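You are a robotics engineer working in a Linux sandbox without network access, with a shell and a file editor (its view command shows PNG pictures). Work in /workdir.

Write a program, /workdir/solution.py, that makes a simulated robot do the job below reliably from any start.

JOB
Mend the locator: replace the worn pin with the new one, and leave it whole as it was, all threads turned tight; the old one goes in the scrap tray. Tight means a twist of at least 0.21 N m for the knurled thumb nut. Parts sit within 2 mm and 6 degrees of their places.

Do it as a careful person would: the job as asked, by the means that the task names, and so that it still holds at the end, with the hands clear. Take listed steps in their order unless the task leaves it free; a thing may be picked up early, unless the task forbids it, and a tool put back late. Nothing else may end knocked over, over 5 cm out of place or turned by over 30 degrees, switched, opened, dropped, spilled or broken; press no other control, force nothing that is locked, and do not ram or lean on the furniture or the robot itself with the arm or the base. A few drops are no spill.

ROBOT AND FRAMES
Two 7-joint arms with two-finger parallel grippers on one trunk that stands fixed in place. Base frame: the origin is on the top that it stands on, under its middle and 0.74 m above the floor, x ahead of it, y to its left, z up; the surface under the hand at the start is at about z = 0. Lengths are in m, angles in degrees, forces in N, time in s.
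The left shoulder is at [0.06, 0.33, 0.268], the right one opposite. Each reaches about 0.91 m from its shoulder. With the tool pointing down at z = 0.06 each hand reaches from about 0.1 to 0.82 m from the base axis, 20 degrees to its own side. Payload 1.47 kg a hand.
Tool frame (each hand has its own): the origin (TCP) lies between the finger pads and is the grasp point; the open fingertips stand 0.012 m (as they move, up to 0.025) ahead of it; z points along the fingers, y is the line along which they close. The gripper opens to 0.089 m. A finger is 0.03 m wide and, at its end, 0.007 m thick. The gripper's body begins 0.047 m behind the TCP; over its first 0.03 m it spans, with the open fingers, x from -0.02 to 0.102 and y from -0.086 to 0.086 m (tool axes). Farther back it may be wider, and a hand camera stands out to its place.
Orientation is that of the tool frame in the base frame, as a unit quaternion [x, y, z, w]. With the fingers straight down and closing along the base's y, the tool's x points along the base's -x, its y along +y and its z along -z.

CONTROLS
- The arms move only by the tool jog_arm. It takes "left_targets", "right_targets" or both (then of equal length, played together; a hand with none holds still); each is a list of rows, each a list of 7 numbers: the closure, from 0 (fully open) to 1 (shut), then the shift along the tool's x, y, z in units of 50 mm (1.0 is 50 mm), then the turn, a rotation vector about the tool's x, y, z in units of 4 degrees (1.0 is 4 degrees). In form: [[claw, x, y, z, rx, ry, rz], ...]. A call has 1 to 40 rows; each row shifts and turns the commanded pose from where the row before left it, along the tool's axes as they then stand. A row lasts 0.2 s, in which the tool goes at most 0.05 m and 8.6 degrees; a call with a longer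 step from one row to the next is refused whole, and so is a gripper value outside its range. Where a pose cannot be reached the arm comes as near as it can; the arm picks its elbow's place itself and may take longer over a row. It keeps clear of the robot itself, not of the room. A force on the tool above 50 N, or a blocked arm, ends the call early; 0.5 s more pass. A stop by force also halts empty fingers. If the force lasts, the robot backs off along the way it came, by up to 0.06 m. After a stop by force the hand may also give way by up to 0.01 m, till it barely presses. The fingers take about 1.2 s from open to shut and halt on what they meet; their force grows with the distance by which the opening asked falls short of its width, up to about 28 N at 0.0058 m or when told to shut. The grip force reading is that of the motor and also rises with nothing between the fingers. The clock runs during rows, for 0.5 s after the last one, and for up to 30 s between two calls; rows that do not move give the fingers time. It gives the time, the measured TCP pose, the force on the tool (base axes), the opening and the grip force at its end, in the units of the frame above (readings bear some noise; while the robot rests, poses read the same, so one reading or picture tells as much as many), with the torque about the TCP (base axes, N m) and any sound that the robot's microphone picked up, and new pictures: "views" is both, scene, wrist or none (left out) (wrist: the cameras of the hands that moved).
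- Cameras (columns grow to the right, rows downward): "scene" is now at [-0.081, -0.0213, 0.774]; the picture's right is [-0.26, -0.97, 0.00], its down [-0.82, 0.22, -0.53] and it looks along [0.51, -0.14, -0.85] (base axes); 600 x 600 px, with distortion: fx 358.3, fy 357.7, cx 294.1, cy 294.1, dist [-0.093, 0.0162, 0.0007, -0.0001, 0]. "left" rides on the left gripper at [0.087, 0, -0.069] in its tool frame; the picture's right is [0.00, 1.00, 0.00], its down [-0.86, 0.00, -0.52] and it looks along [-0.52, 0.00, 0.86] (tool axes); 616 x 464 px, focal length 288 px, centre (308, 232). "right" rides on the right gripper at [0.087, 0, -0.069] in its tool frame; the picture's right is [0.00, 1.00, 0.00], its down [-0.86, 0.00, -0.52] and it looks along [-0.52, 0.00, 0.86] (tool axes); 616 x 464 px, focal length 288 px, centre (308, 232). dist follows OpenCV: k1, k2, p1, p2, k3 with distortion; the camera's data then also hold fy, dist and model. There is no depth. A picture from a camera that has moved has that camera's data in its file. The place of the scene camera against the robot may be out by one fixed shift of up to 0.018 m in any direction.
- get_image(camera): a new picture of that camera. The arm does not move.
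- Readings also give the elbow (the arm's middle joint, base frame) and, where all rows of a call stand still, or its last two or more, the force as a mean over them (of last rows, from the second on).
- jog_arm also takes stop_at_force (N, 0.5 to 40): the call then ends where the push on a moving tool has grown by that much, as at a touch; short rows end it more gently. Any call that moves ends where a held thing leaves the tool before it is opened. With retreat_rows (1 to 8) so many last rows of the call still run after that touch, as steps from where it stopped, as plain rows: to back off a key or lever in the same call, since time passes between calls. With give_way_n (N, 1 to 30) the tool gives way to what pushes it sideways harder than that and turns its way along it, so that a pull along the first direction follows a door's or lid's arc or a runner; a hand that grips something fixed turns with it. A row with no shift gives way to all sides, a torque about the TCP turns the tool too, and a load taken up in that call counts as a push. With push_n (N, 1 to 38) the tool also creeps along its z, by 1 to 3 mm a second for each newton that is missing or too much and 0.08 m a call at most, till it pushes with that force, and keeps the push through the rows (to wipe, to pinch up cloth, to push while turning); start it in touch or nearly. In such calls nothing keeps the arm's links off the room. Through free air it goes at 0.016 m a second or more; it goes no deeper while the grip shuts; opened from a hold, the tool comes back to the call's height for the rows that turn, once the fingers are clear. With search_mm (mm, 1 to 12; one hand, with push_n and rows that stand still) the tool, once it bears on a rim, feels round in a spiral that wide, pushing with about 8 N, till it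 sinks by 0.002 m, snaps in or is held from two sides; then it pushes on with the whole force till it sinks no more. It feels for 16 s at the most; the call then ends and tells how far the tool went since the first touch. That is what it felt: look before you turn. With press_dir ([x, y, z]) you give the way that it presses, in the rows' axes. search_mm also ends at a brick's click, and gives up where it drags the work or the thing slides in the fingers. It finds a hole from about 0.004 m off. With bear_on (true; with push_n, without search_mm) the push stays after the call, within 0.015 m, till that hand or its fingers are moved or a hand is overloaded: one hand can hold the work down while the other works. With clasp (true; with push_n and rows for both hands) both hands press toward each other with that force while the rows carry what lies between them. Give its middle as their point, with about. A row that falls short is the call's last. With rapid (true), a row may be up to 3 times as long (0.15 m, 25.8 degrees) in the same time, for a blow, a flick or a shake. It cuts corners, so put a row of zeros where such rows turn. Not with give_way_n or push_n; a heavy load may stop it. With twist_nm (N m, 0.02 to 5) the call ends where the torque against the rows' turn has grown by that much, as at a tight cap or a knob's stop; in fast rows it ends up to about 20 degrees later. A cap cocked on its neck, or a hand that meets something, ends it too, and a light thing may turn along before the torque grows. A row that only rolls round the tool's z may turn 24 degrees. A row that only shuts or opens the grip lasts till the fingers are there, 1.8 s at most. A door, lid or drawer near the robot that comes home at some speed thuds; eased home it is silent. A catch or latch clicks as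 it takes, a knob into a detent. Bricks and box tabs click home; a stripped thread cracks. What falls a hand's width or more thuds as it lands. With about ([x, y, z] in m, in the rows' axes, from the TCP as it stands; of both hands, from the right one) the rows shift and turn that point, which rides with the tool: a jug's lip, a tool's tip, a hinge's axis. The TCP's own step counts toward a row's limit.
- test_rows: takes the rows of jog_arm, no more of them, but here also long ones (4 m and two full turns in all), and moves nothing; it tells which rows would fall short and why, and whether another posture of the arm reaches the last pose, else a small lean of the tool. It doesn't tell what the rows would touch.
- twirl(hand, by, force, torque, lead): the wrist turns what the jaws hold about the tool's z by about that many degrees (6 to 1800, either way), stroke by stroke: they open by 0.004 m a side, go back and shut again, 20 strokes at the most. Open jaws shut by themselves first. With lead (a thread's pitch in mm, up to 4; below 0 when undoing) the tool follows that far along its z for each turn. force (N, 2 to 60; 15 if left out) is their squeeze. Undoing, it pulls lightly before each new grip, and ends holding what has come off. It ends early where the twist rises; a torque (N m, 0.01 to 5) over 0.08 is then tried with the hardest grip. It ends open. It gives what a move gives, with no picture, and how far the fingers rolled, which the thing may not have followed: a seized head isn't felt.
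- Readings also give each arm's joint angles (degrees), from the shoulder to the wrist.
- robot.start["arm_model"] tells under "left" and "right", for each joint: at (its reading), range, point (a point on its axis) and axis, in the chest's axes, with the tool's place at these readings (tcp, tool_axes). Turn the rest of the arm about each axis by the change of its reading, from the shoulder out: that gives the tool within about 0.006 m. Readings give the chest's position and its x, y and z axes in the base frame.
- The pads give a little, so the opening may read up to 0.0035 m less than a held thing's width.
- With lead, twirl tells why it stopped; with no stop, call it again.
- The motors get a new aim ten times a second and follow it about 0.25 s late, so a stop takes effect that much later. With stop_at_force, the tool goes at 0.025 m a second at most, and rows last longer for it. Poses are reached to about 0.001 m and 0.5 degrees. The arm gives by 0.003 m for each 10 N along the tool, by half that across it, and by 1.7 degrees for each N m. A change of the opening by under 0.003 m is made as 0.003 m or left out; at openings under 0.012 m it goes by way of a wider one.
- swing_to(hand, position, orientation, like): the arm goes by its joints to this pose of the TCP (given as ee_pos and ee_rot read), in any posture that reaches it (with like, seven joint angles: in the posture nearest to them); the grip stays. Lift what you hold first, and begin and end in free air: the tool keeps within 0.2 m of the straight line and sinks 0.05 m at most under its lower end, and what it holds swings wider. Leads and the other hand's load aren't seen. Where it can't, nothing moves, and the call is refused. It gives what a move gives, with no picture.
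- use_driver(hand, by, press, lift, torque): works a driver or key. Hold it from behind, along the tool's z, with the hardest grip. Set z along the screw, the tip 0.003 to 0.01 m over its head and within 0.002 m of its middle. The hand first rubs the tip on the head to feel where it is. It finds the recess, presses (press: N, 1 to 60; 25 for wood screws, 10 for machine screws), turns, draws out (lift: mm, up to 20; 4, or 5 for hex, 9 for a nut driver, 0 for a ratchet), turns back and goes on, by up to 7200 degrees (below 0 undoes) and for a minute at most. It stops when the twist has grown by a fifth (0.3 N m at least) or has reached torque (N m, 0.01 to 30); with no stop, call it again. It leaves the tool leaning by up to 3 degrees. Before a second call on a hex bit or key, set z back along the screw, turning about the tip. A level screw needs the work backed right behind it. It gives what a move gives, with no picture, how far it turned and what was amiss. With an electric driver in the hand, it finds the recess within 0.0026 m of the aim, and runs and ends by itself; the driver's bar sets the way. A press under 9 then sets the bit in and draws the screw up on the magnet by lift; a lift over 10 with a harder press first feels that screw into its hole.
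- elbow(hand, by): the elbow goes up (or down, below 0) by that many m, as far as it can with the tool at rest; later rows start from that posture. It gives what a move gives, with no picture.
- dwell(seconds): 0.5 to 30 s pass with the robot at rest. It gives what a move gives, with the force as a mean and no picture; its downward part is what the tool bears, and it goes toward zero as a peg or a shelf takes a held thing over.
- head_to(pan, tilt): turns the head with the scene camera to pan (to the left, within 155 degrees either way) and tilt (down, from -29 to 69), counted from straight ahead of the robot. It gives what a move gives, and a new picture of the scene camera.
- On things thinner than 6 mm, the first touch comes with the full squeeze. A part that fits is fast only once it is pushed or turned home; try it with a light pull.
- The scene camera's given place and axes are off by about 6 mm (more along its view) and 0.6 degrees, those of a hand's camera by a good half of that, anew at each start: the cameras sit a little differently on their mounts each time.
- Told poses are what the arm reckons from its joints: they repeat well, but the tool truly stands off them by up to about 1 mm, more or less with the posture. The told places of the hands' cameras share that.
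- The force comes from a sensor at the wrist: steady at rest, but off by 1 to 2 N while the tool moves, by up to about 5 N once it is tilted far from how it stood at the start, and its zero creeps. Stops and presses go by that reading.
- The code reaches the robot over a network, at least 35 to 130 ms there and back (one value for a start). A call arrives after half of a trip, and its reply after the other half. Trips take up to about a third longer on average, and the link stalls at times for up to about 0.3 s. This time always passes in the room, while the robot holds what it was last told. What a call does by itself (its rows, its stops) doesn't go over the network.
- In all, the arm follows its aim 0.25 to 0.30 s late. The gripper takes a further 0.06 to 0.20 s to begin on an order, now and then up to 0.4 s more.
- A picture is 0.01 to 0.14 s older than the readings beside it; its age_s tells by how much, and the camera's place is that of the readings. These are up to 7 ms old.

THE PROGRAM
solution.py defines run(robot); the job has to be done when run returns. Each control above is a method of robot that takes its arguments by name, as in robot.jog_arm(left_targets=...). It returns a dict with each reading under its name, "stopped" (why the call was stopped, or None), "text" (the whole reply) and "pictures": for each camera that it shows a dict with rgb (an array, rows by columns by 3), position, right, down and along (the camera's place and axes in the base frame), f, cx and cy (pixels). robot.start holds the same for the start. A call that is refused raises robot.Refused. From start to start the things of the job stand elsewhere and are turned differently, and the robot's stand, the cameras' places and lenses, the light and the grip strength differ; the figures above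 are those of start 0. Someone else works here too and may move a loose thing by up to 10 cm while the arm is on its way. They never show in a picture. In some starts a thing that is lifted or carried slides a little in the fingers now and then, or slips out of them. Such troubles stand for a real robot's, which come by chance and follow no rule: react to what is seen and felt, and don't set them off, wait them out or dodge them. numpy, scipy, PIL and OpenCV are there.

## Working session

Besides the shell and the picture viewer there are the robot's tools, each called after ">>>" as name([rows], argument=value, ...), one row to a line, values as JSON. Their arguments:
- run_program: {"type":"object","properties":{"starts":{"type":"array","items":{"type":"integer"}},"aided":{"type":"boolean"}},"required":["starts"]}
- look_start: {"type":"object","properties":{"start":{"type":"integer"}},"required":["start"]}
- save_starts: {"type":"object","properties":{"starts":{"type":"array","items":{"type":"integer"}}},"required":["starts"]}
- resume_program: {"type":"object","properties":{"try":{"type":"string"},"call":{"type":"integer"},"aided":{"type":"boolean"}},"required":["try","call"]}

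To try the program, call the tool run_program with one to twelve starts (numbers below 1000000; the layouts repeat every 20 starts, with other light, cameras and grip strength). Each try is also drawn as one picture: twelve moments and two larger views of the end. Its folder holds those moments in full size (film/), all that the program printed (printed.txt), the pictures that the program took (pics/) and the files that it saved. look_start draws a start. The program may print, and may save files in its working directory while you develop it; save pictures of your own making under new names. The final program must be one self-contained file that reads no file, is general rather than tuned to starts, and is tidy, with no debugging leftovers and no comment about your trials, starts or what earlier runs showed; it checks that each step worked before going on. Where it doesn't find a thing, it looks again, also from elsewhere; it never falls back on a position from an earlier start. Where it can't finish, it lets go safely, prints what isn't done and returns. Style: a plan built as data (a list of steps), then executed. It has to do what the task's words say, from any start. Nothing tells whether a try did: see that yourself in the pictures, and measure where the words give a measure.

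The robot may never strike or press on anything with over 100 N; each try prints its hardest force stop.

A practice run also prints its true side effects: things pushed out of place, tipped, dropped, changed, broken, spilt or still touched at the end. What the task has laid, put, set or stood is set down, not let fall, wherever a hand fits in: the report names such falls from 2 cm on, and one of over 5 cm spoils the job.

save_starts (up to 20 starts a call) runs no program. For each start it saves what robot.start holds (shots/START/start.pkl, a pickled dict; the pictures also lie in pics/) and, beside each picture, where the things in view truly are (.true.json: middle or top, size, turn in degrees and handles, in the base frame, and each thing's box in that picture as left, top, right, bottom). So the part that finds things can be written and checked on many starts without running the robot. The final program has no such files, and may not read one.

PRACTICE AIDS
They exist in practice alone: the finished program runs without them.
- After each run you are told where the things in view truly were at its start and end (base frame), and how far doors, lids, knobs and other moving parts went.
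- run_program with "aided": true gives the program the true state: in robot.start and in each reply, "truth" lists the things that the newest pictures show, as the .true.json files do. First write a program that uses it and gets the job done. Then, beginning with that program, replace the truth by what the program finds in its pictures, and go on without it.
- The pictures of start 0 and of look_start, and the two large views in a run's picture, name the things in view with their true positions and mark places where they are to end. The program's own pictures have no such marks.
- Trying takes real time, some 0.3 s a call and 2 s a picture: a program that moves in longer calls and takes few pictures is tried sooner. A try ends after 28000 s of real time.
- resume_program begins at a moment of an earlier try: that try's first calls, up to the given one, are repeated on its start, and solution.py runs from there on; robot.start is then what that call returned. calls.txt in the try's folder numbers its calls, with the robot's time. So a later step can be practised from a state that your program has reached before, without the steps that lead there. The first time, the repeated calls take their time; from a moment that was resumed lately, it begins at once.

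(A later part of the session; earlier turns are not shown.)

View /tmp/m0.png

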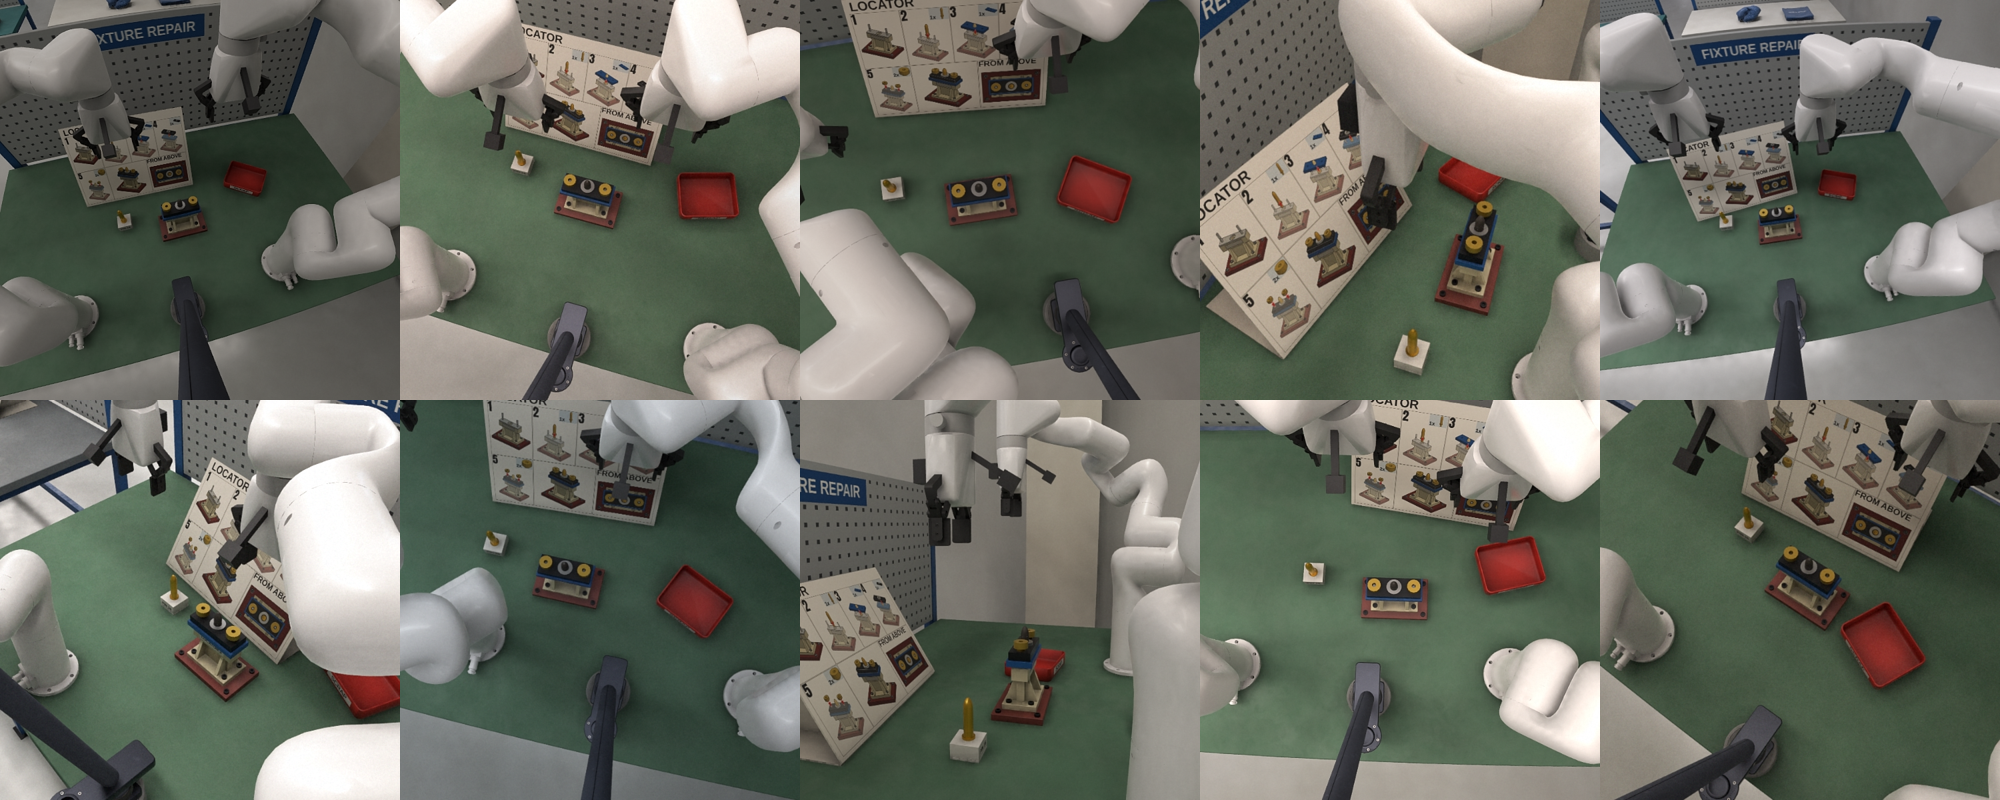

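View /tmp/m1.png

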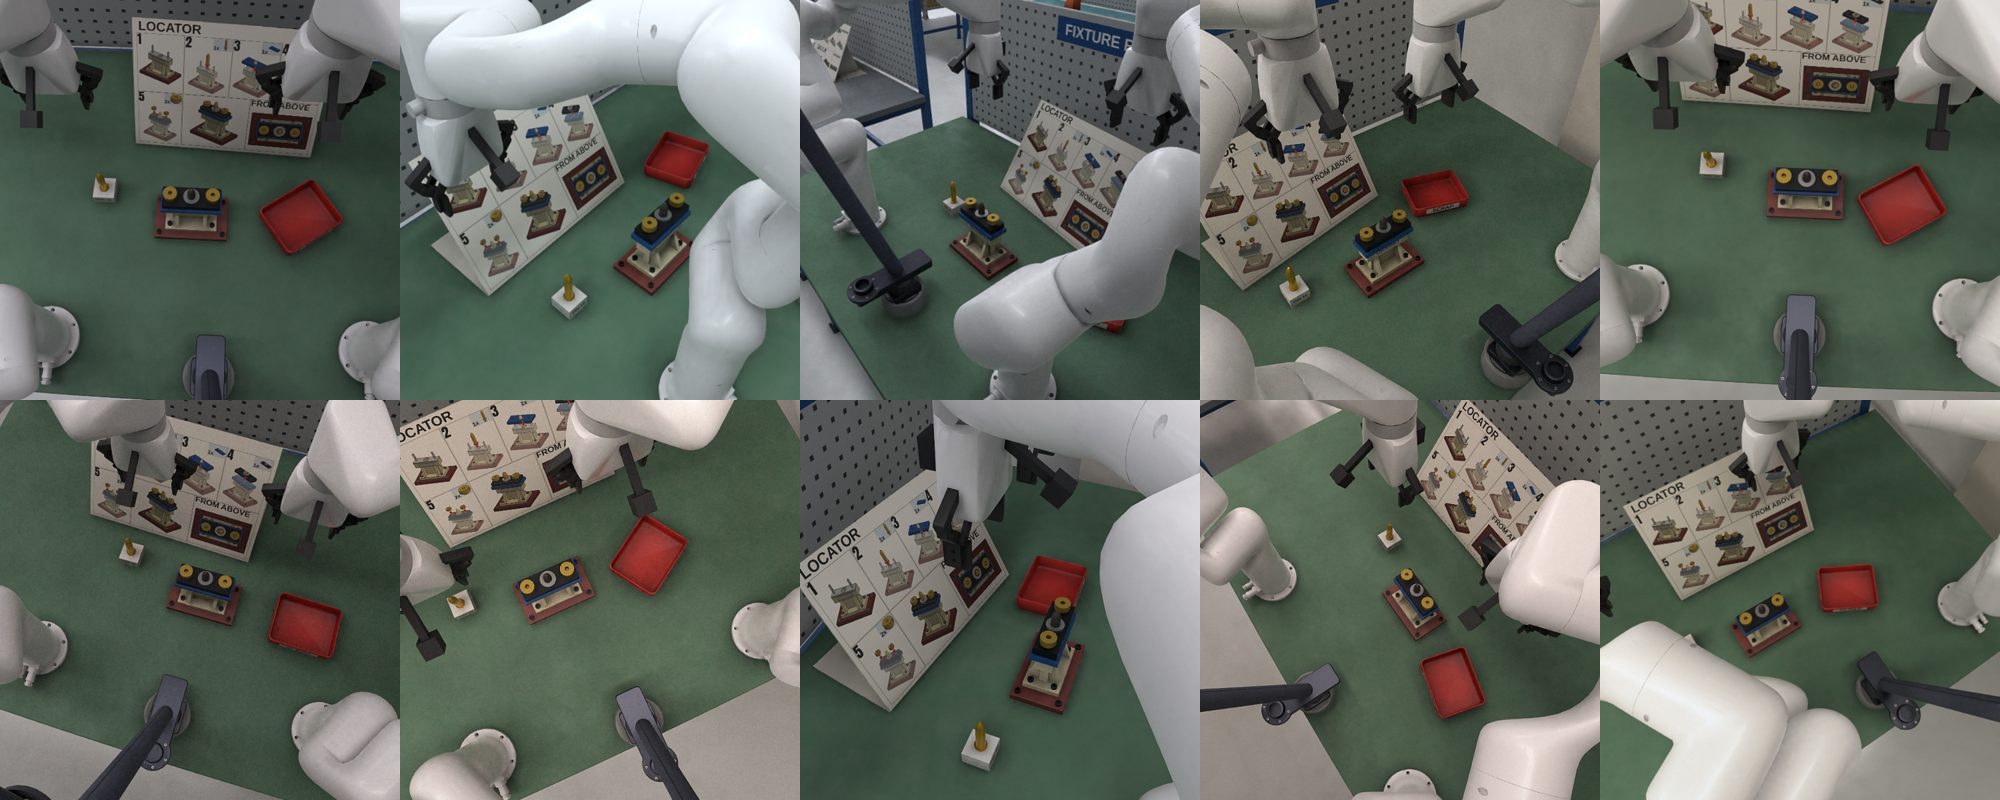

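```bash
mkdir -p /workdir/dev; cd /workdir; cat > dev/lib.py <<'E'
import numpy as np, cv2
from scipy.spatial.transform import Rotation as Rot
np.set_printoptions(precision=4, suppress=True, linewidth=200)
DOWN = np.array([[-1.,0,0],[0,1,0],[0,0,-1]])
def Rz(a): return Rot.from_euler('z',a,degrees=True).as_matrix()
def Ry(a): return Rot.from_euler('y',a,degrees=True).as_matrix()
def Rx(a): return Rot.from_euler('x',a,degrees=True).as_matrix()
class Arm:
    def __init__(s, robot, name):
        s.robot=robot; s.name=name; s.r=robot.start; s.claw=0.0
        s.sync()
    @property
    def pos(s): return np.array(s.r[s.name+'_ee_pos'])
    @property
    def rot(s): return Rot.from_quat(s.r[s.name+'_ee_rot']).as_matrix()
    def sync(s): s.p=s.pos; s.R=s.rot
    def rows(s,p,R,step=0.04,turn=8.0,claw=None):
        claw=s.claw if claw is None else claw
        rv=Rot.from_matrix(s.R.T@R).as_rotvec()
        n=int(max(1,np.ceil(np.linalg.norm(p-s.p)/step-1e-6),np.ceil(np.degrees(np.linalg.norm(rv))/turn-1e-6)))
        out=[];Rc=s.R.copy()
        for i in range(n):
            d=Rc.T@(p-s.p)/n
            out.append([claw,*(d/0.05),*(np.degrees(rv)/n/4)])
            Rc=Rc@Rot.from_rotvec(rv/n).as_matrix()
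        return [[float(v) for v in r] for r in out]
    def jog(s,rows,**kw):
        s.r=s.robot.jog_arm(**{s.name+'_targets':rows},**kw)
        return s.r
    def move(s,p,R=None,step=0.04,turn=8.0,claw=None,tag='',**kw):
        s.sync()
        p=np.array(p,float); R=s.R if R is None else R
        if claw is not None: s.claw=claw
        rows=s.rows(p,R,step,turn)
        for i in range(0,len(rows),40):
            s.jog(rows[i:i+40],**kw)
            if s.r['stopped']: break
        s.log(tag,p,R)
        return s.r
    def log(s,tag='',p=None,R=None):
        n=s.name;r=s.r
        e='' if p is None else f'err {(s.pos-p)*1000} {np.degrees(Rot.from_matrix(R.T@s.rot).as_rotvec())}'
        print(f"[{r['time']:.1f}] {tag} {n} pos {s.pos} {e} F {r[n+'_force']} T {r[n+'_torque']} w {r[n+'_grip_width']} gf {r[n+'_grip_force']} q {r[n+'_joint angles']} stop {r['stopped']}")
    def grip(s,c,**kw):
        s.claw=c; s.jog([[c,0,0,0,0,0,0]],**kw); s.log('grip')
    def look(s,target,dist,yaw,pitch):
        # camera looks at target from dist; pitch = angle of the optical axis from straight down
        R=Rz(yaw)@Ry(-(pitch-31.24))@DOWN
        along=R@np.array([-0.5186,0,0.855])
        p=np.array(target)-along*dist-R@np.array([0.087,0,-0.069])
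        return p,R
E
cat > dev/e1.py <<'E'
def run(robot):
    L=Arm(robot,'left');Rr=Arm(robot,'right')
    Rr.move([0.25,-0.42,0.35],DOWN)
    c=np.array([0.285,-0.05,0.12])
    L.move([0.3,0.0,0.33],DOWN)
    for t,d,y,pi in [((0.285,-0.05,0.14),0.16,0,31),((0.285,-0.05,0.14),0.2,0,0),((0.285,-0.05,0.12),0.19,-45,45),((0.285,-0.05,0.12),0.2,-90,55),((0.285,-0.05,0.12),0.2,0,55),
        ((0.54,0.0,0.13),0.22,0,50),((0.54,0.1,0.13),0.22,0,50),((0.54,0.19,0.13),0.22,0,50),((0.34,0.15,0.06),0.2,0,31),((0.34,0.15,0.06),0.2,0,55)]:
        p,R=L.look(t,d,y,pi)
        L.move(p,R)
        r=robot.get_image(camera='left')
    print(r['text'])
E
cat dev/lib.py dev/e1.py > solution.py
```

```text
(no output)
```

>>> run_program(starts=[0], aided=true)

```text
start 0: the program ran to its end; ended at 25 s after 22 calls; force stops 0; side effects: none; picture: runs/002_start0/film.png
truly, at the start (base frame, m): new pin middle [0.34, 0.15, 0.053], turned -90.0 degrees; blue keeper plate middle [0.285, -0.05, 0.11], turned -90.0 degrees; black rest block middle [0.285, -0.05, 0.127], turned -90.0 degrees; knurled thumb nut middle [0.285, -0.008, 0.141], turned -90.0 degrees; knurled thumb nut middle [0.285, -0.092, 0.141], turned -90.0 degrees; worn pin middle [0.285, -0.05, 0.124], turned -90.0 degrees; loc scrap top [0.408, -0.337, 0.004], turned -126.0 degrees; leaflet middle [0.543, 0.077, 0.133], turned -91.0 degrees; scrap tray middle [0.408, -0.337, 0.018], turned -126.0 degrees
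truly, at the end (base frame, m): new pin middle [0.34, 0.15, 0.053], turned -90.0 degrees; blue keeper plate middle [0.285, -0.05, 0.11], turned -90.0 degrees; black rest block middle [0.285, -0.05, 0.127], turned -90.0 degrees; knurled thumb nut middle [0.285, -0.008, 0.141], turned -90.0 degrees; knurled thumb nut middle [0.285, -0.092, 0.141], turned -90.0 degrees; worn pin middle [0.285, -0.05, 0.124], turned -90.0 degrees; loc scrap top [0.408, -0.337, 0.004], turned -126.0 degrees; leaflet middle [0.543, 0.077, 0.133], turned -91.0 degrees; scrap tray middle [0.408, -0.337, 0.018], turned -126.0 degrees
[-0.1146  0.      0.    ] F [0.2, -0.1, 0.3] T [0.01, 0.04, 0.0] w 0.0888 gf 0.0 q [51.0, -73.3, -29.5, 133.4, -31.1, 114.1, -152.0] stop None
[3.4]  left pos [ 0.2999 -0.0002  0.3292] err [-0.1 -0.2 -0.8] [-0.1146 -0.1146  0.    ] F [-0.1, 0.0, 0.0] T [-0.01, -0.02, 0.0] w 0.0888 gf 0.1 q [45.5, -13.9, 7.5, 114.7, 1.7, 79.1, -127.5] stop None
[4.8]  left pos [ 0.2887 -0.0502  0.2085] err [-0.608  -0.2     0.7175] [ 0.0002  0.2184 -0.1146] F [-0.1, -0.1, 0.3] T [0.01, -0.02, 0.0] w 0.0888 gf 0.0 q [47.2, -3.6, 11.4, 124.2, 1.3, 59.6, -122.0] stop None
[6.3]  left pos [ 0.3241 -0.0501  0.2366] err [ 0.496  -0.1     0.7184] [-0.0309 -0.3881  0.1104] F [0.4, -0.3, 0.1] T [0.04, 0.07, 0.01] w 0.0888 gf 0.1 q [38.9, 15.5, 6.0, 96.9, 19.6, 90.4, -138.9] stop None
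[8.6]  left pos [ 0.2606 -0.0267  0.2075] err [-0.761  -0.339  -0.5246] [0.0916 0.1664 0.0067] F [-0.5, -0.2, -0.3] T [0.0, -0.09, 0.02] w 0.0888 gf 0.1 q [47.2, -19.7, 14.5, 143.8, 1.6, 42.3, -164.6] stop None
[11.3]  left pos [0.2855 0.0064 0.2073] err [0.5    0.0007 0.682 ] [-0.0334 -0.0674 -0.1586] F [-0.4, -0.4, -1.0] T [-0.03, -0.06, 0.03] w 0.0888 gf 0.0 q [124.3, -69.6, -65.7, 146.7, -61.0, 61.8, -175.1] stop None
[15.3]  left pos [ 0.2287 -0.0487  0.2057] err [ 0.0993  1.3    -0.918 ] [ 0.3602 -0.0291  0.0414] F [-0.3, 0.3, -0.5] T [-0.04, -0.08, -0.03] w 0.0888 gf 0.1 q [131.6, -20.9, -50.8, 136.0, -45.9, 62.5, -74.0] stop None
[18.2]  left pos [ 0.4758 -0.0009  0.2341] err [-0.2442 -0.9     0.0402] [-0.2261  0.231   0.0374] F [-0.6, 0.4, -0.1] T [-0.05, -0.09, -0.03] w 0.0888 gf 0.1 q [144.0, -22.9, -92.7, 115.3, -44.5, 58.5, -108.9] stop None
[20.3]  left pos [0.4762 0.0998 0.2342] err [ 0.1558 -0.2     0.1402] [-0.1317  0.1179 -0.0944] F [-0.5, -0.4, -0.4] T [0.05, -0.1, 0.02] w 0.0888 gf 0.2 q [111.4, -31.3, -69.3, 128.0, -50.4, 59.0, -113.0] stop None
[21.8]  left pos [0.476  0.1899 0.2338] err [-0.0442 -0.1    -0.2598] [ 0.1131 -0.1269 -0.0187] F [-0.4, 0.1, -0.3] T [-0.02, -0.08, -0.02] w 0.0888 gf 0.0 q [94.5, -43.3, -61.7, 135.6, -56.4, 62.7, -119.1] stop None
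[23.7]  left pos [0.324  0.1501 0.1617] err [ 0.2926  0.1    -0.3691] [-0.0005 -0.1254  0.2292] F [0.2, -0.3, 0.0] T [0.04, 0.03, 0.0] w 0.0888 gf 0.1 q [97.3, -47.2, -58.0, 149.2, -42.3, 67.5, -110.9] stop None
[25.1]  left pos [0.2839 0.1497 0.1464] err [ 0.2993 -0.3    -0.218 ] [-0.2064  0.1066 -0.4249] F [-0.6, 0.0, -0.3] T [0.0, -0.11, -0.01] w 0.0888 gf 0.0 q [84.9, -52.9, -37.0, 169.2, -60.2, 59.5, -88.5] stop None
taken
```

```bash
cd /workdir; ls -R runs/002_start0 | head -70; cat runs/002_start0/calls.txt | cut -c1-200 | head; cat > dev/mont.py <<'E'
import sys
from PIL import Image
out=sys.argv[1]; cols=int(sys.argv[2]); sc=float(sys.argv[3]); fs=sys.argv[4:]
ims=[Image.open(f).convert('RGB') for f in fs]
w,h=int(max(i.width for i in ims)*sc),int(max(i.height for i in ims)*sc)
W=Image.new('RGB',(w*cols,h*((len(ims)+cols-1)//cols)))
for k,i in enumerate(ims): W.paste(i.resize((int(i.width*sc),int(i.height*sc)),Image.LANCZOS),((k%cols)*w,(k//cols)*h))
W.save(out)
E
```

```text
runs/002_start0:
calls.txt
film
film.png
pics
printed.txt
solution.py

runs/002_start0/film:
00_0s.png
01_0s.png
02_6s.png
03_6s.png
04_11s.png
05_11s.png
06_18s.png
07_18s.png
08_24s.png
09_24s.png
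10_25s.png
11_25s.png

runs/002_start0/pics:
000_left.json
000_left.png
000_right.json
000_right.png
000_scene.json
000_scene.png
004_left.json
004_left.png
007_left.json
007_left.png
009_left.json
009_left.png
012_left.json
012_left.png
014_left.json
014_left.png
017_left.json
017_left.png
019_left.json
019_left.png
021_left.json
021_left.png
024_left.json
024_left.png
026_left.json
026_left.png
1 2.1 s jog_arm
2 3.4 s jog_arm
3 4.8 s jog_arm
4 4.9 s get_image
5 6.3 s jog_arm
6 6.4 s get_image
7 8.6 s jog_arm
8 8.7 s get_image
9 11.3 s jog_arm
10 11.4 s get_image
```

```bash
cd /workdir/runs/002_start0/pics; python3 ../../../dev/mont.py /tmp/a.png 2 1.5 004_left.png 007_left.png 009_left.png 012_left.png; python3 ../../../dev/mont.py /tmp/b.png 2 1.5 014_left.png 024_left.png 026_left.png 017_left.png;  python3 ../../../dev/mont.py /tmp/c.png 2 1.6 019_left.png 021_left.png; python3 -c "
from PIL import Image
Image.open('/tmp/c.png').rotate(180).save('/tmp/c.png')"
```

```text
(no output)
```

View /tmp/a.png

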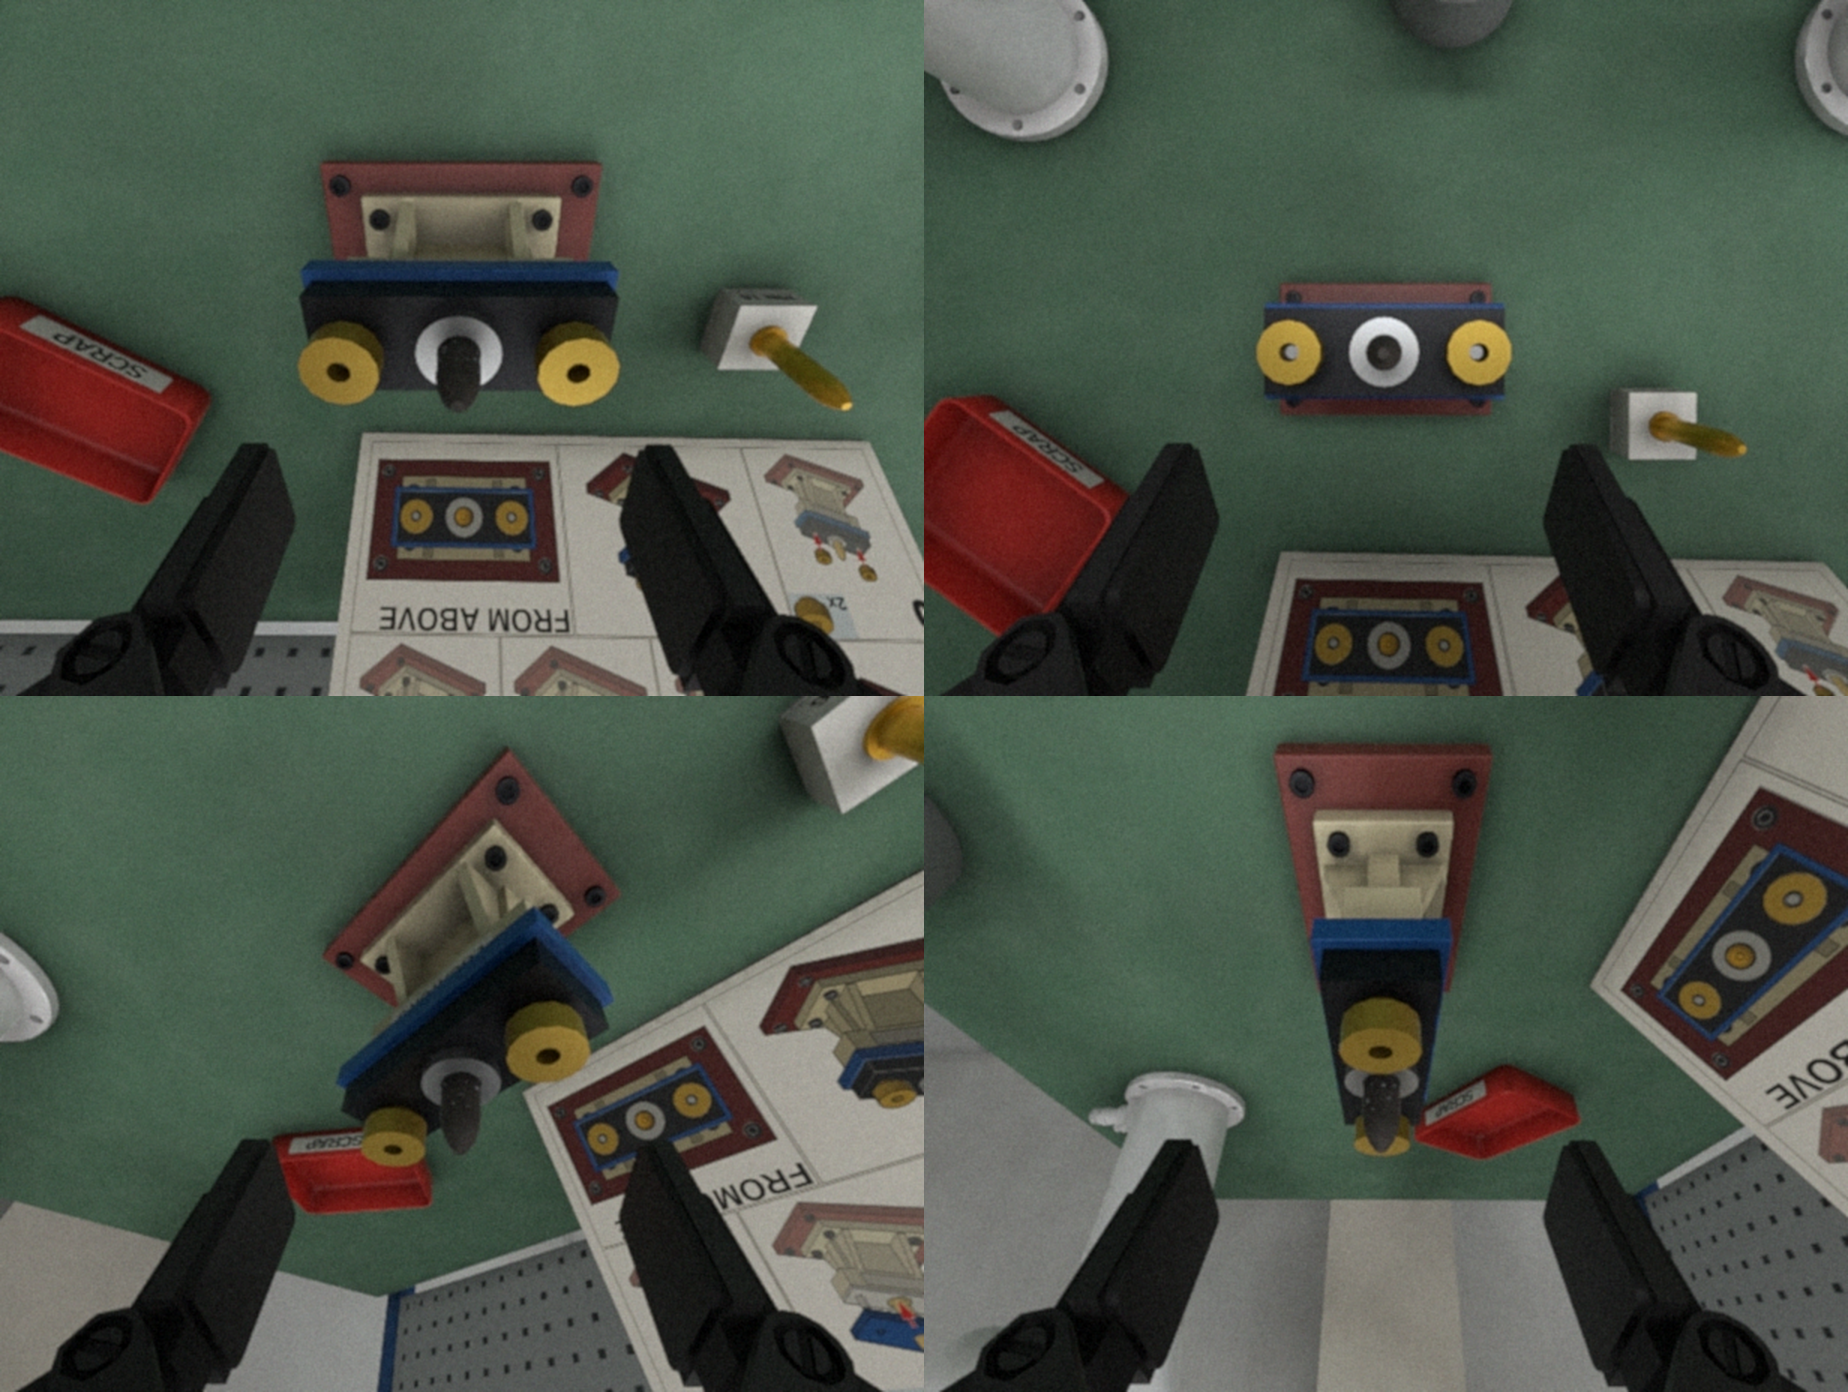

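View /tmp/b.png

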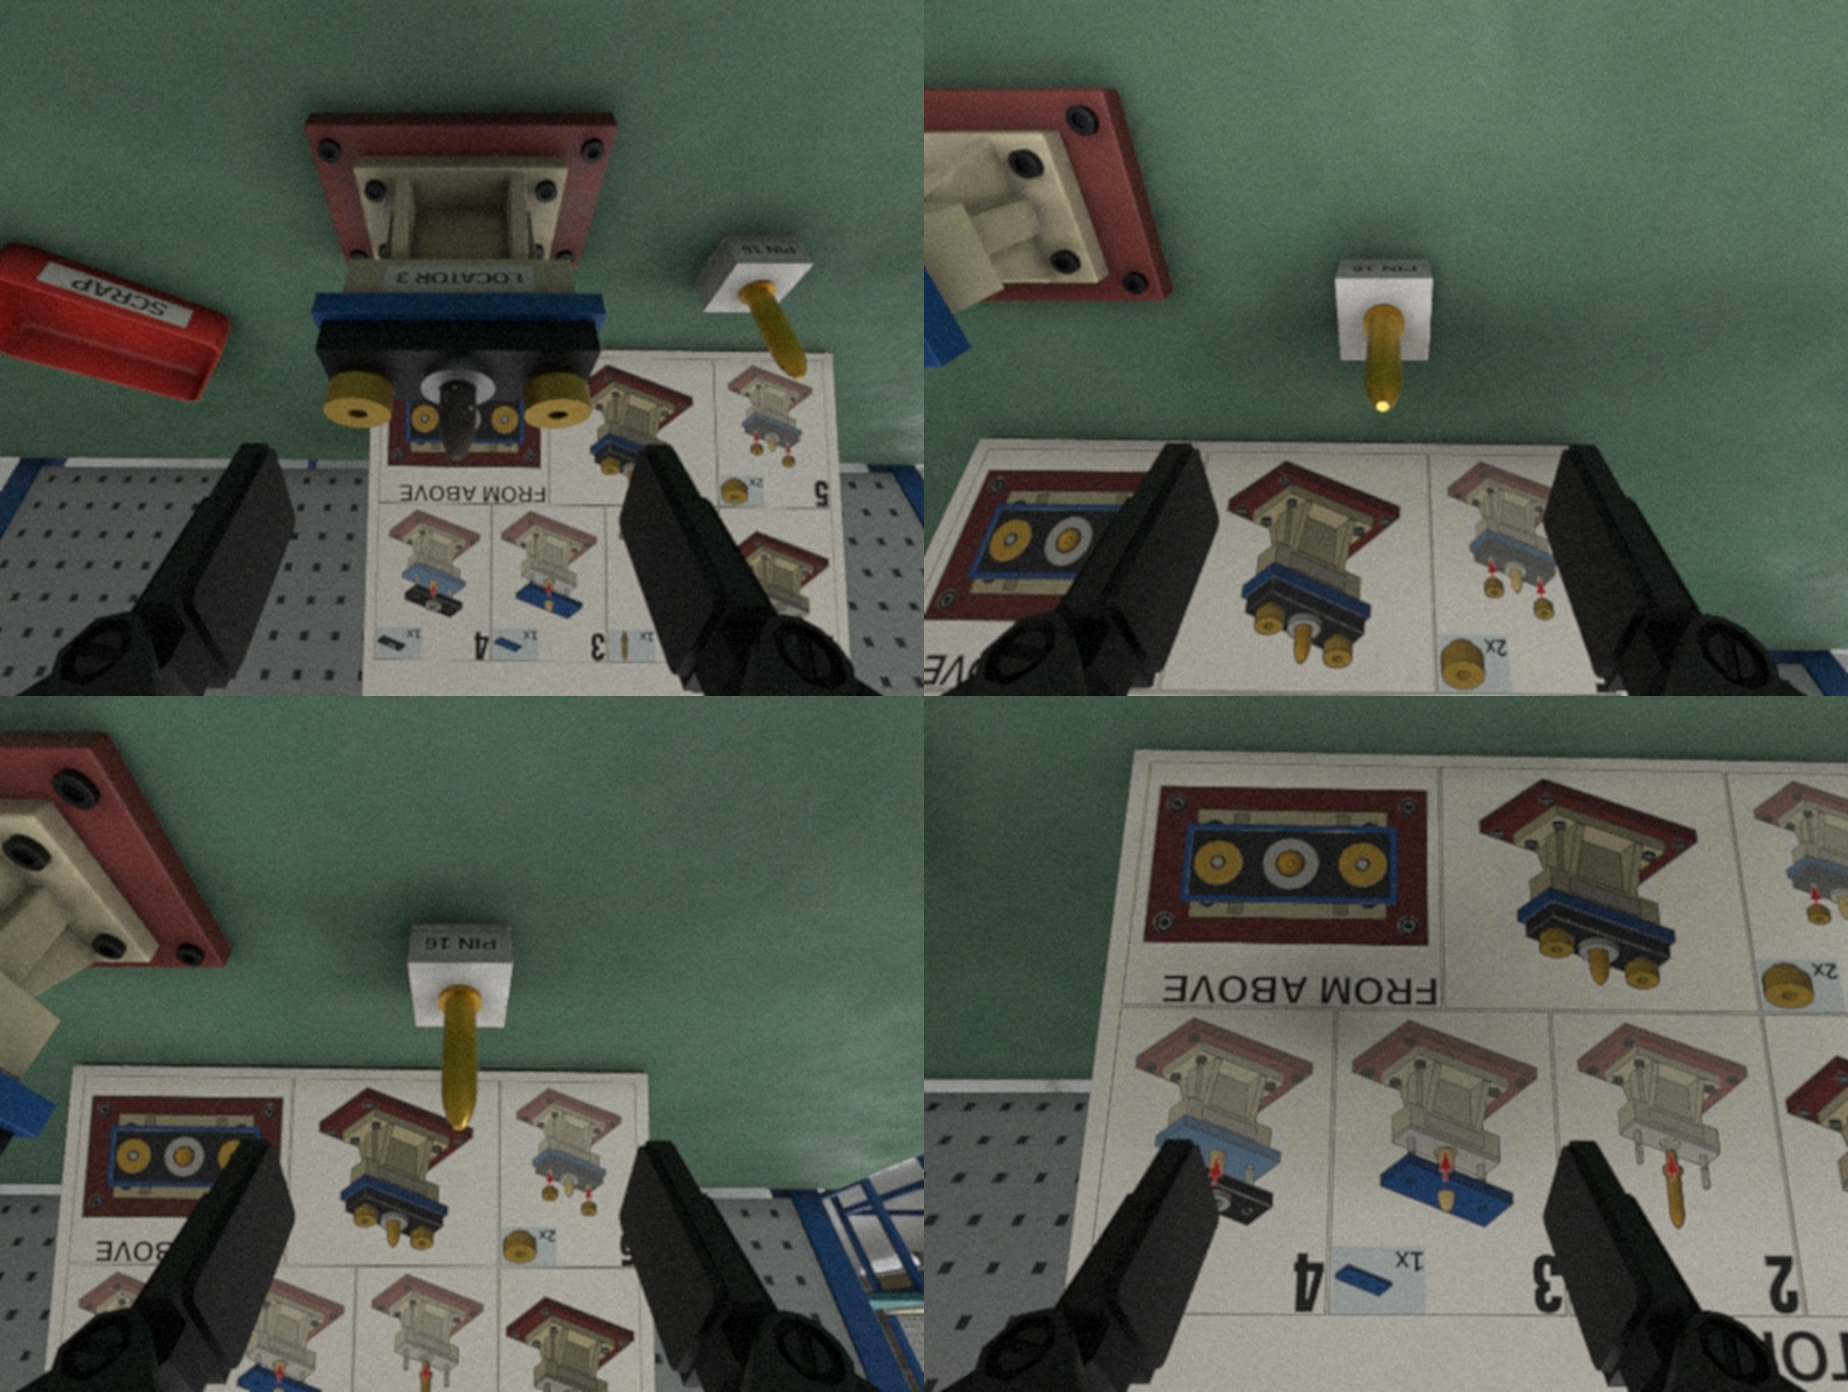

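View /tmp/c.png

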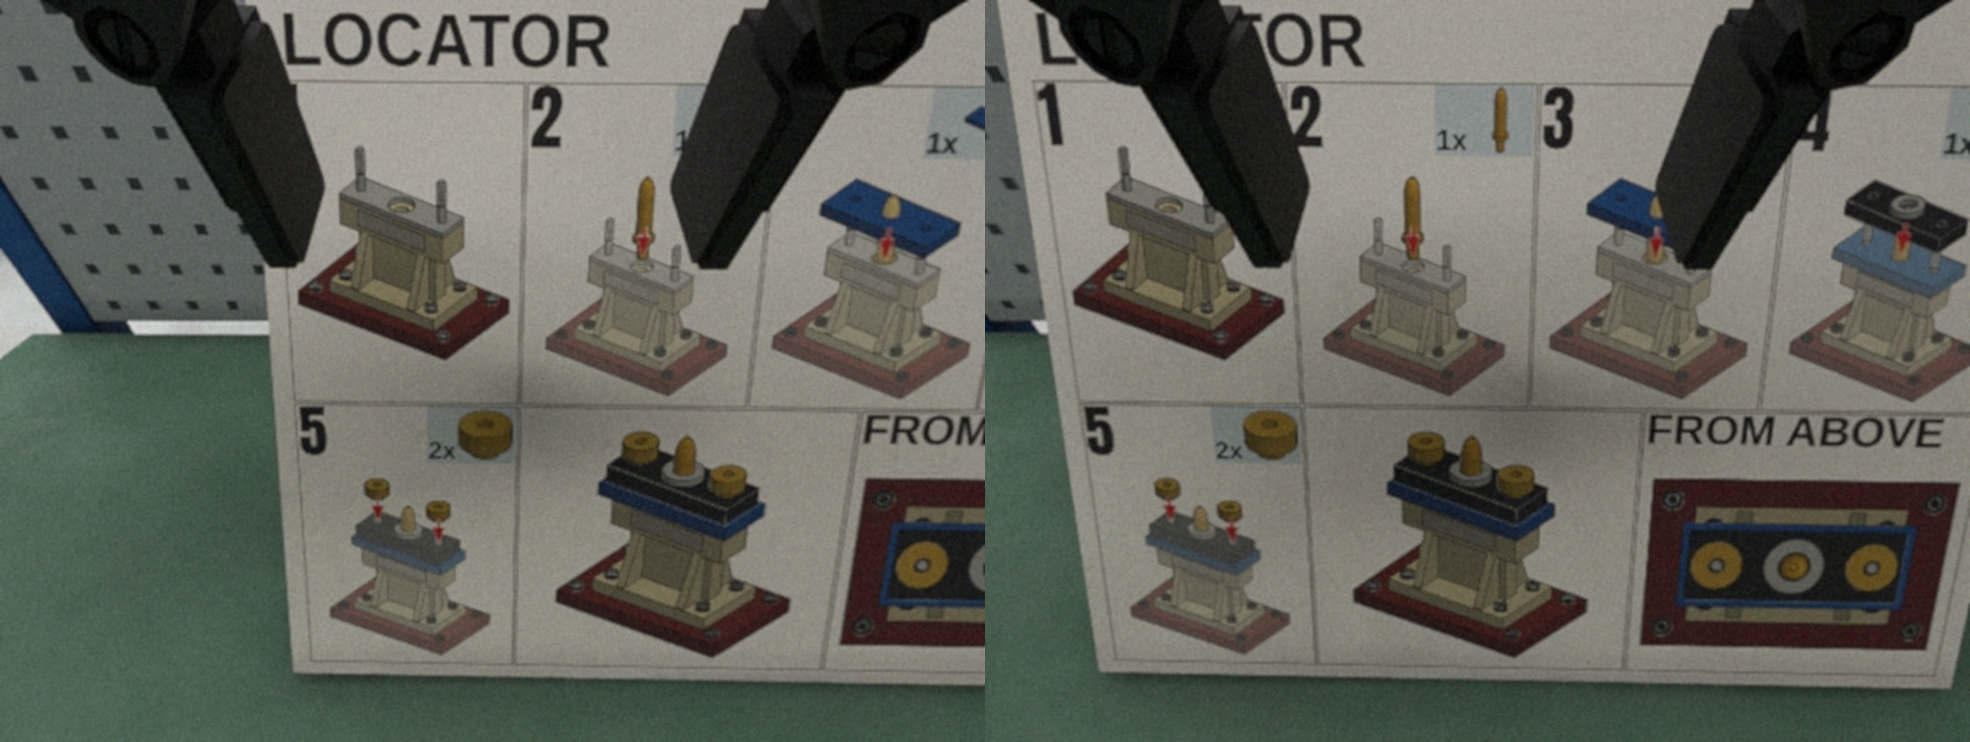

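```bash
cd /workdir; cat > dev/e2.py <<'E'
def run(robot):
    L=Arm(robot,'left');Rr=Arm(robot,'right')
    Rr.move([0.25,-0.42,0.35],DOWN)
    L.move([0.36,0.28,0.30],DOWN)
    L.move([0.36,0.28,0.04],DOWN)
    for c in (0,0.3,0.45,0.6,0.7,0.8,1.0):
        L.grip(c,views='wrist')
        L.move([0.36,0.28,0.005],DOWN,step=0.002,stop_at_force=4,tag='touch')
        L.move([0.36,0.28,0.032],DOWN)
    L.grip(0.5)
    L.move([0.36,0.28,0.24],DOWN)
    L.move([0.285,-0.008,0.22],DOWN)
    L.move([0.285,-0.008,0.163],DOWN,step=0.01)
    L.move([0.285,-0.008,0.163],DOWN,views='both')
    L.grip(1,views='wrist')
    for i in range(4):
        r=L.r=robot.twirl(hand='left',by=-720,lead=-1.25,force=30)
        print(r['text'])
        print([k for k in r.keys()])
        r=robot.get_image(camera='left')
        print([t for t in r.get('truth',[]) if 'nut' in t['name']] if isinstance(r.get('truth'),list) else r.get('truth'))
        if L.r['left_grip_force']>5: break
E
cat dev/lib.py dev/e2.py > solution.py
```

```text
(no output)
```

>>> run_program(starts=[0], aided=true)

```text
start 0: the program ran to its end; ended at 238 s after 38 calls; force stops 0; side effects: loc nut0 is still touched; picture: runs/003_start0/film.png
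truly, at the start (base frame, m): new pin middle [0.34, 0.15, 0.053], turned -90.0 degrees; blue keeper plate middle [0.285, -0.05, 0.11], turned -90.0 degrees; black rest block middle [0.285, -0.05, 0.127], turned -90.0 degrees; knurled thumb nut middle [0.285, -0.008, 0.141], turned -90.0 degrees; knurled thumb nut middle [0.285, -0.092, 0.141], turned -90.0 degrees; worn pin middle [0.285, -0.05, 0.124], turned -90.0 degrees; loc scrap top [0.408, -0.337, 0.004], turned -126.0 degrees; leaflet middle [0.543, 0.077, 0.133], turned -91.0 degrees; scrap tray middle [0.408, -0.337, 0.018], turned -126.0 degrees
truly, at the end (base frame, m): new pin middle [0.34, 0.15, 0.053], turned -90.0 degrees; blue keeper plate middle [0.285, -0.05, 0.11], turned -90.0 degrees; black rest block middle [0.285, -0.05, 0.127], turned -90.0 degrees; knurled thumb nut middle [0.284, -0.008, 0.154], turned 46.0 degrees; knurled thumb nut middle [0.285, -0.092, 0.141], turned -90.0 degrees; worn pin middle [0.285, -0.05, 0.124], turned -89.0 degrees; loc scrap top [0.408, -0.337, 0.004], turned -126.0 degrees; leaflet middle [0.543, 0.077, 0.133], turned -91.0 degrees; scrap tray middle [0.408, -0.337, 0.018], turned -126.0 degrees
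33.4, -31.1, 114.1, -152.1]
right_elbow: [-0.0878, -0.5538, 0.396]
chest position: [-0.0001, -0.0002, 0.268]
chest axes: [[1.0, 0.0, 0.0], [0.0, 1.0, 0.0], [0.0, 0.0, 1.0]]
head pan, tilt: [-15.1, 57.8]
fingers rolled: -720.0
strokes: 6
['stopped', 'text', 'time', 'left_ee_pos', 'left_ee_rot', 'left_force', 'left_mean force', 'left_torque', 'left_grip_width', 'left_grip_force', 'left_joint angles', 'left_elbow', 'right_ee_pos', 'right_ee_rot', 'right_force', 'right_mean force', 'right_torque', 'right_grip_width', 'right_grip_force', 'right_joint angles', 'right_elbow', 'chest position', 'chest axes', 'head pan, tilt', 'fingers rolled', 'strokes', 'truth', 'pictures']
[{'name': 'knurled thumb nut', 'centre': [0.285, -0.008, 0.148], 'size': [0.028, 0.028, 0.018], 'yaw': -94.0, 'tilt': 0, 'foot_top_z': [0.139, 0.157]}, {'name': 'knurled thumb nut', 'centre': [0.285, -0.092, 0.141], 'size': [0.028, 0.028, 0.018], 'yaw': -90.0, 'tilt': 0, 'foot_top_z': [0.132, 0.15]}]
time: 238.3
left_ee_pos: [0.2846, -0.0078, 0.1756]
left_ee_rot: [0.335, 0.942, -0.004, 0.013]
left_force: [-0.5, -0.2, -0.6]
left_torque: [0.02, -0.07, -0.01]
left_grip_width: 0.0281
left_grip_force: 27.8
left_joint angles: [-18.6, -29.9, 69.8, 134.9, 32.6, 59.1, 171.8]
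left_elbow: [-0.0479, 0.2421, 0.531]
right_ee_pos: [0.25, -0.4203, 0.3498]
right_ee_rot: [0.0, 1.0, 0.0, 0.0]
right_force: [0.6, 0.1, 0.0]
right_torque: [0.0, 0.09, 0.0]
right_grip_width: 0.0888
right_grip_force: 0.1
right_joint angles: [51.0, -73.3, -29.5, 133.4, -31.1, 114.1, -152.1]
right_elbow: [-0.0878, -0.5538, 0.396]
chest position: [-0.0001, -0.0002, 0.268]
chest axes: [[1.0, 0.0, 0.0], [0.0, 1.0, 0.0], [0.0, 0.0, 1.0]]
head pan, tilt: [-15.1, 57.8]
fingers rolled: -140.0
strokes: 2
stopped: it has come off its thread and is still held
['stopped', 'text', 'time', 'left_ee_pos', 'left_ee_rot', 'left_force', 'left_torque', 'left_grip_width', 'left_grip_force', 'left_joint angles', 'left_elbow', 'right_ee_pos', 'right_ee_rot', 'right_force', 'right_torque', 'right_grip_width', 'right_grip_force', 'right_joint angles', 'right_elbow', 'chest position', 'chest axes', 'head pan, tilt', 'fingers rolled', 'strokes', 'truth', 'pictures']
[{'name': 'knurled thumb nut', 'centre': [0.284, -0.008, 0.154], 'size': [0.028, 0.028, 0.018], 'yaw': 46.0, 'tilt': 3, 'foot_top_z': [0.144, 0.164]}, {'name': 'knurled thumb nut', 'centre': [0.285, -0.092, 0.141], 'size': [0.028, 0.028, 0.018], 'yaw': -90.0, 'tilt': 0, 'foot_top_z': [0.132, 0.15]}]
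```

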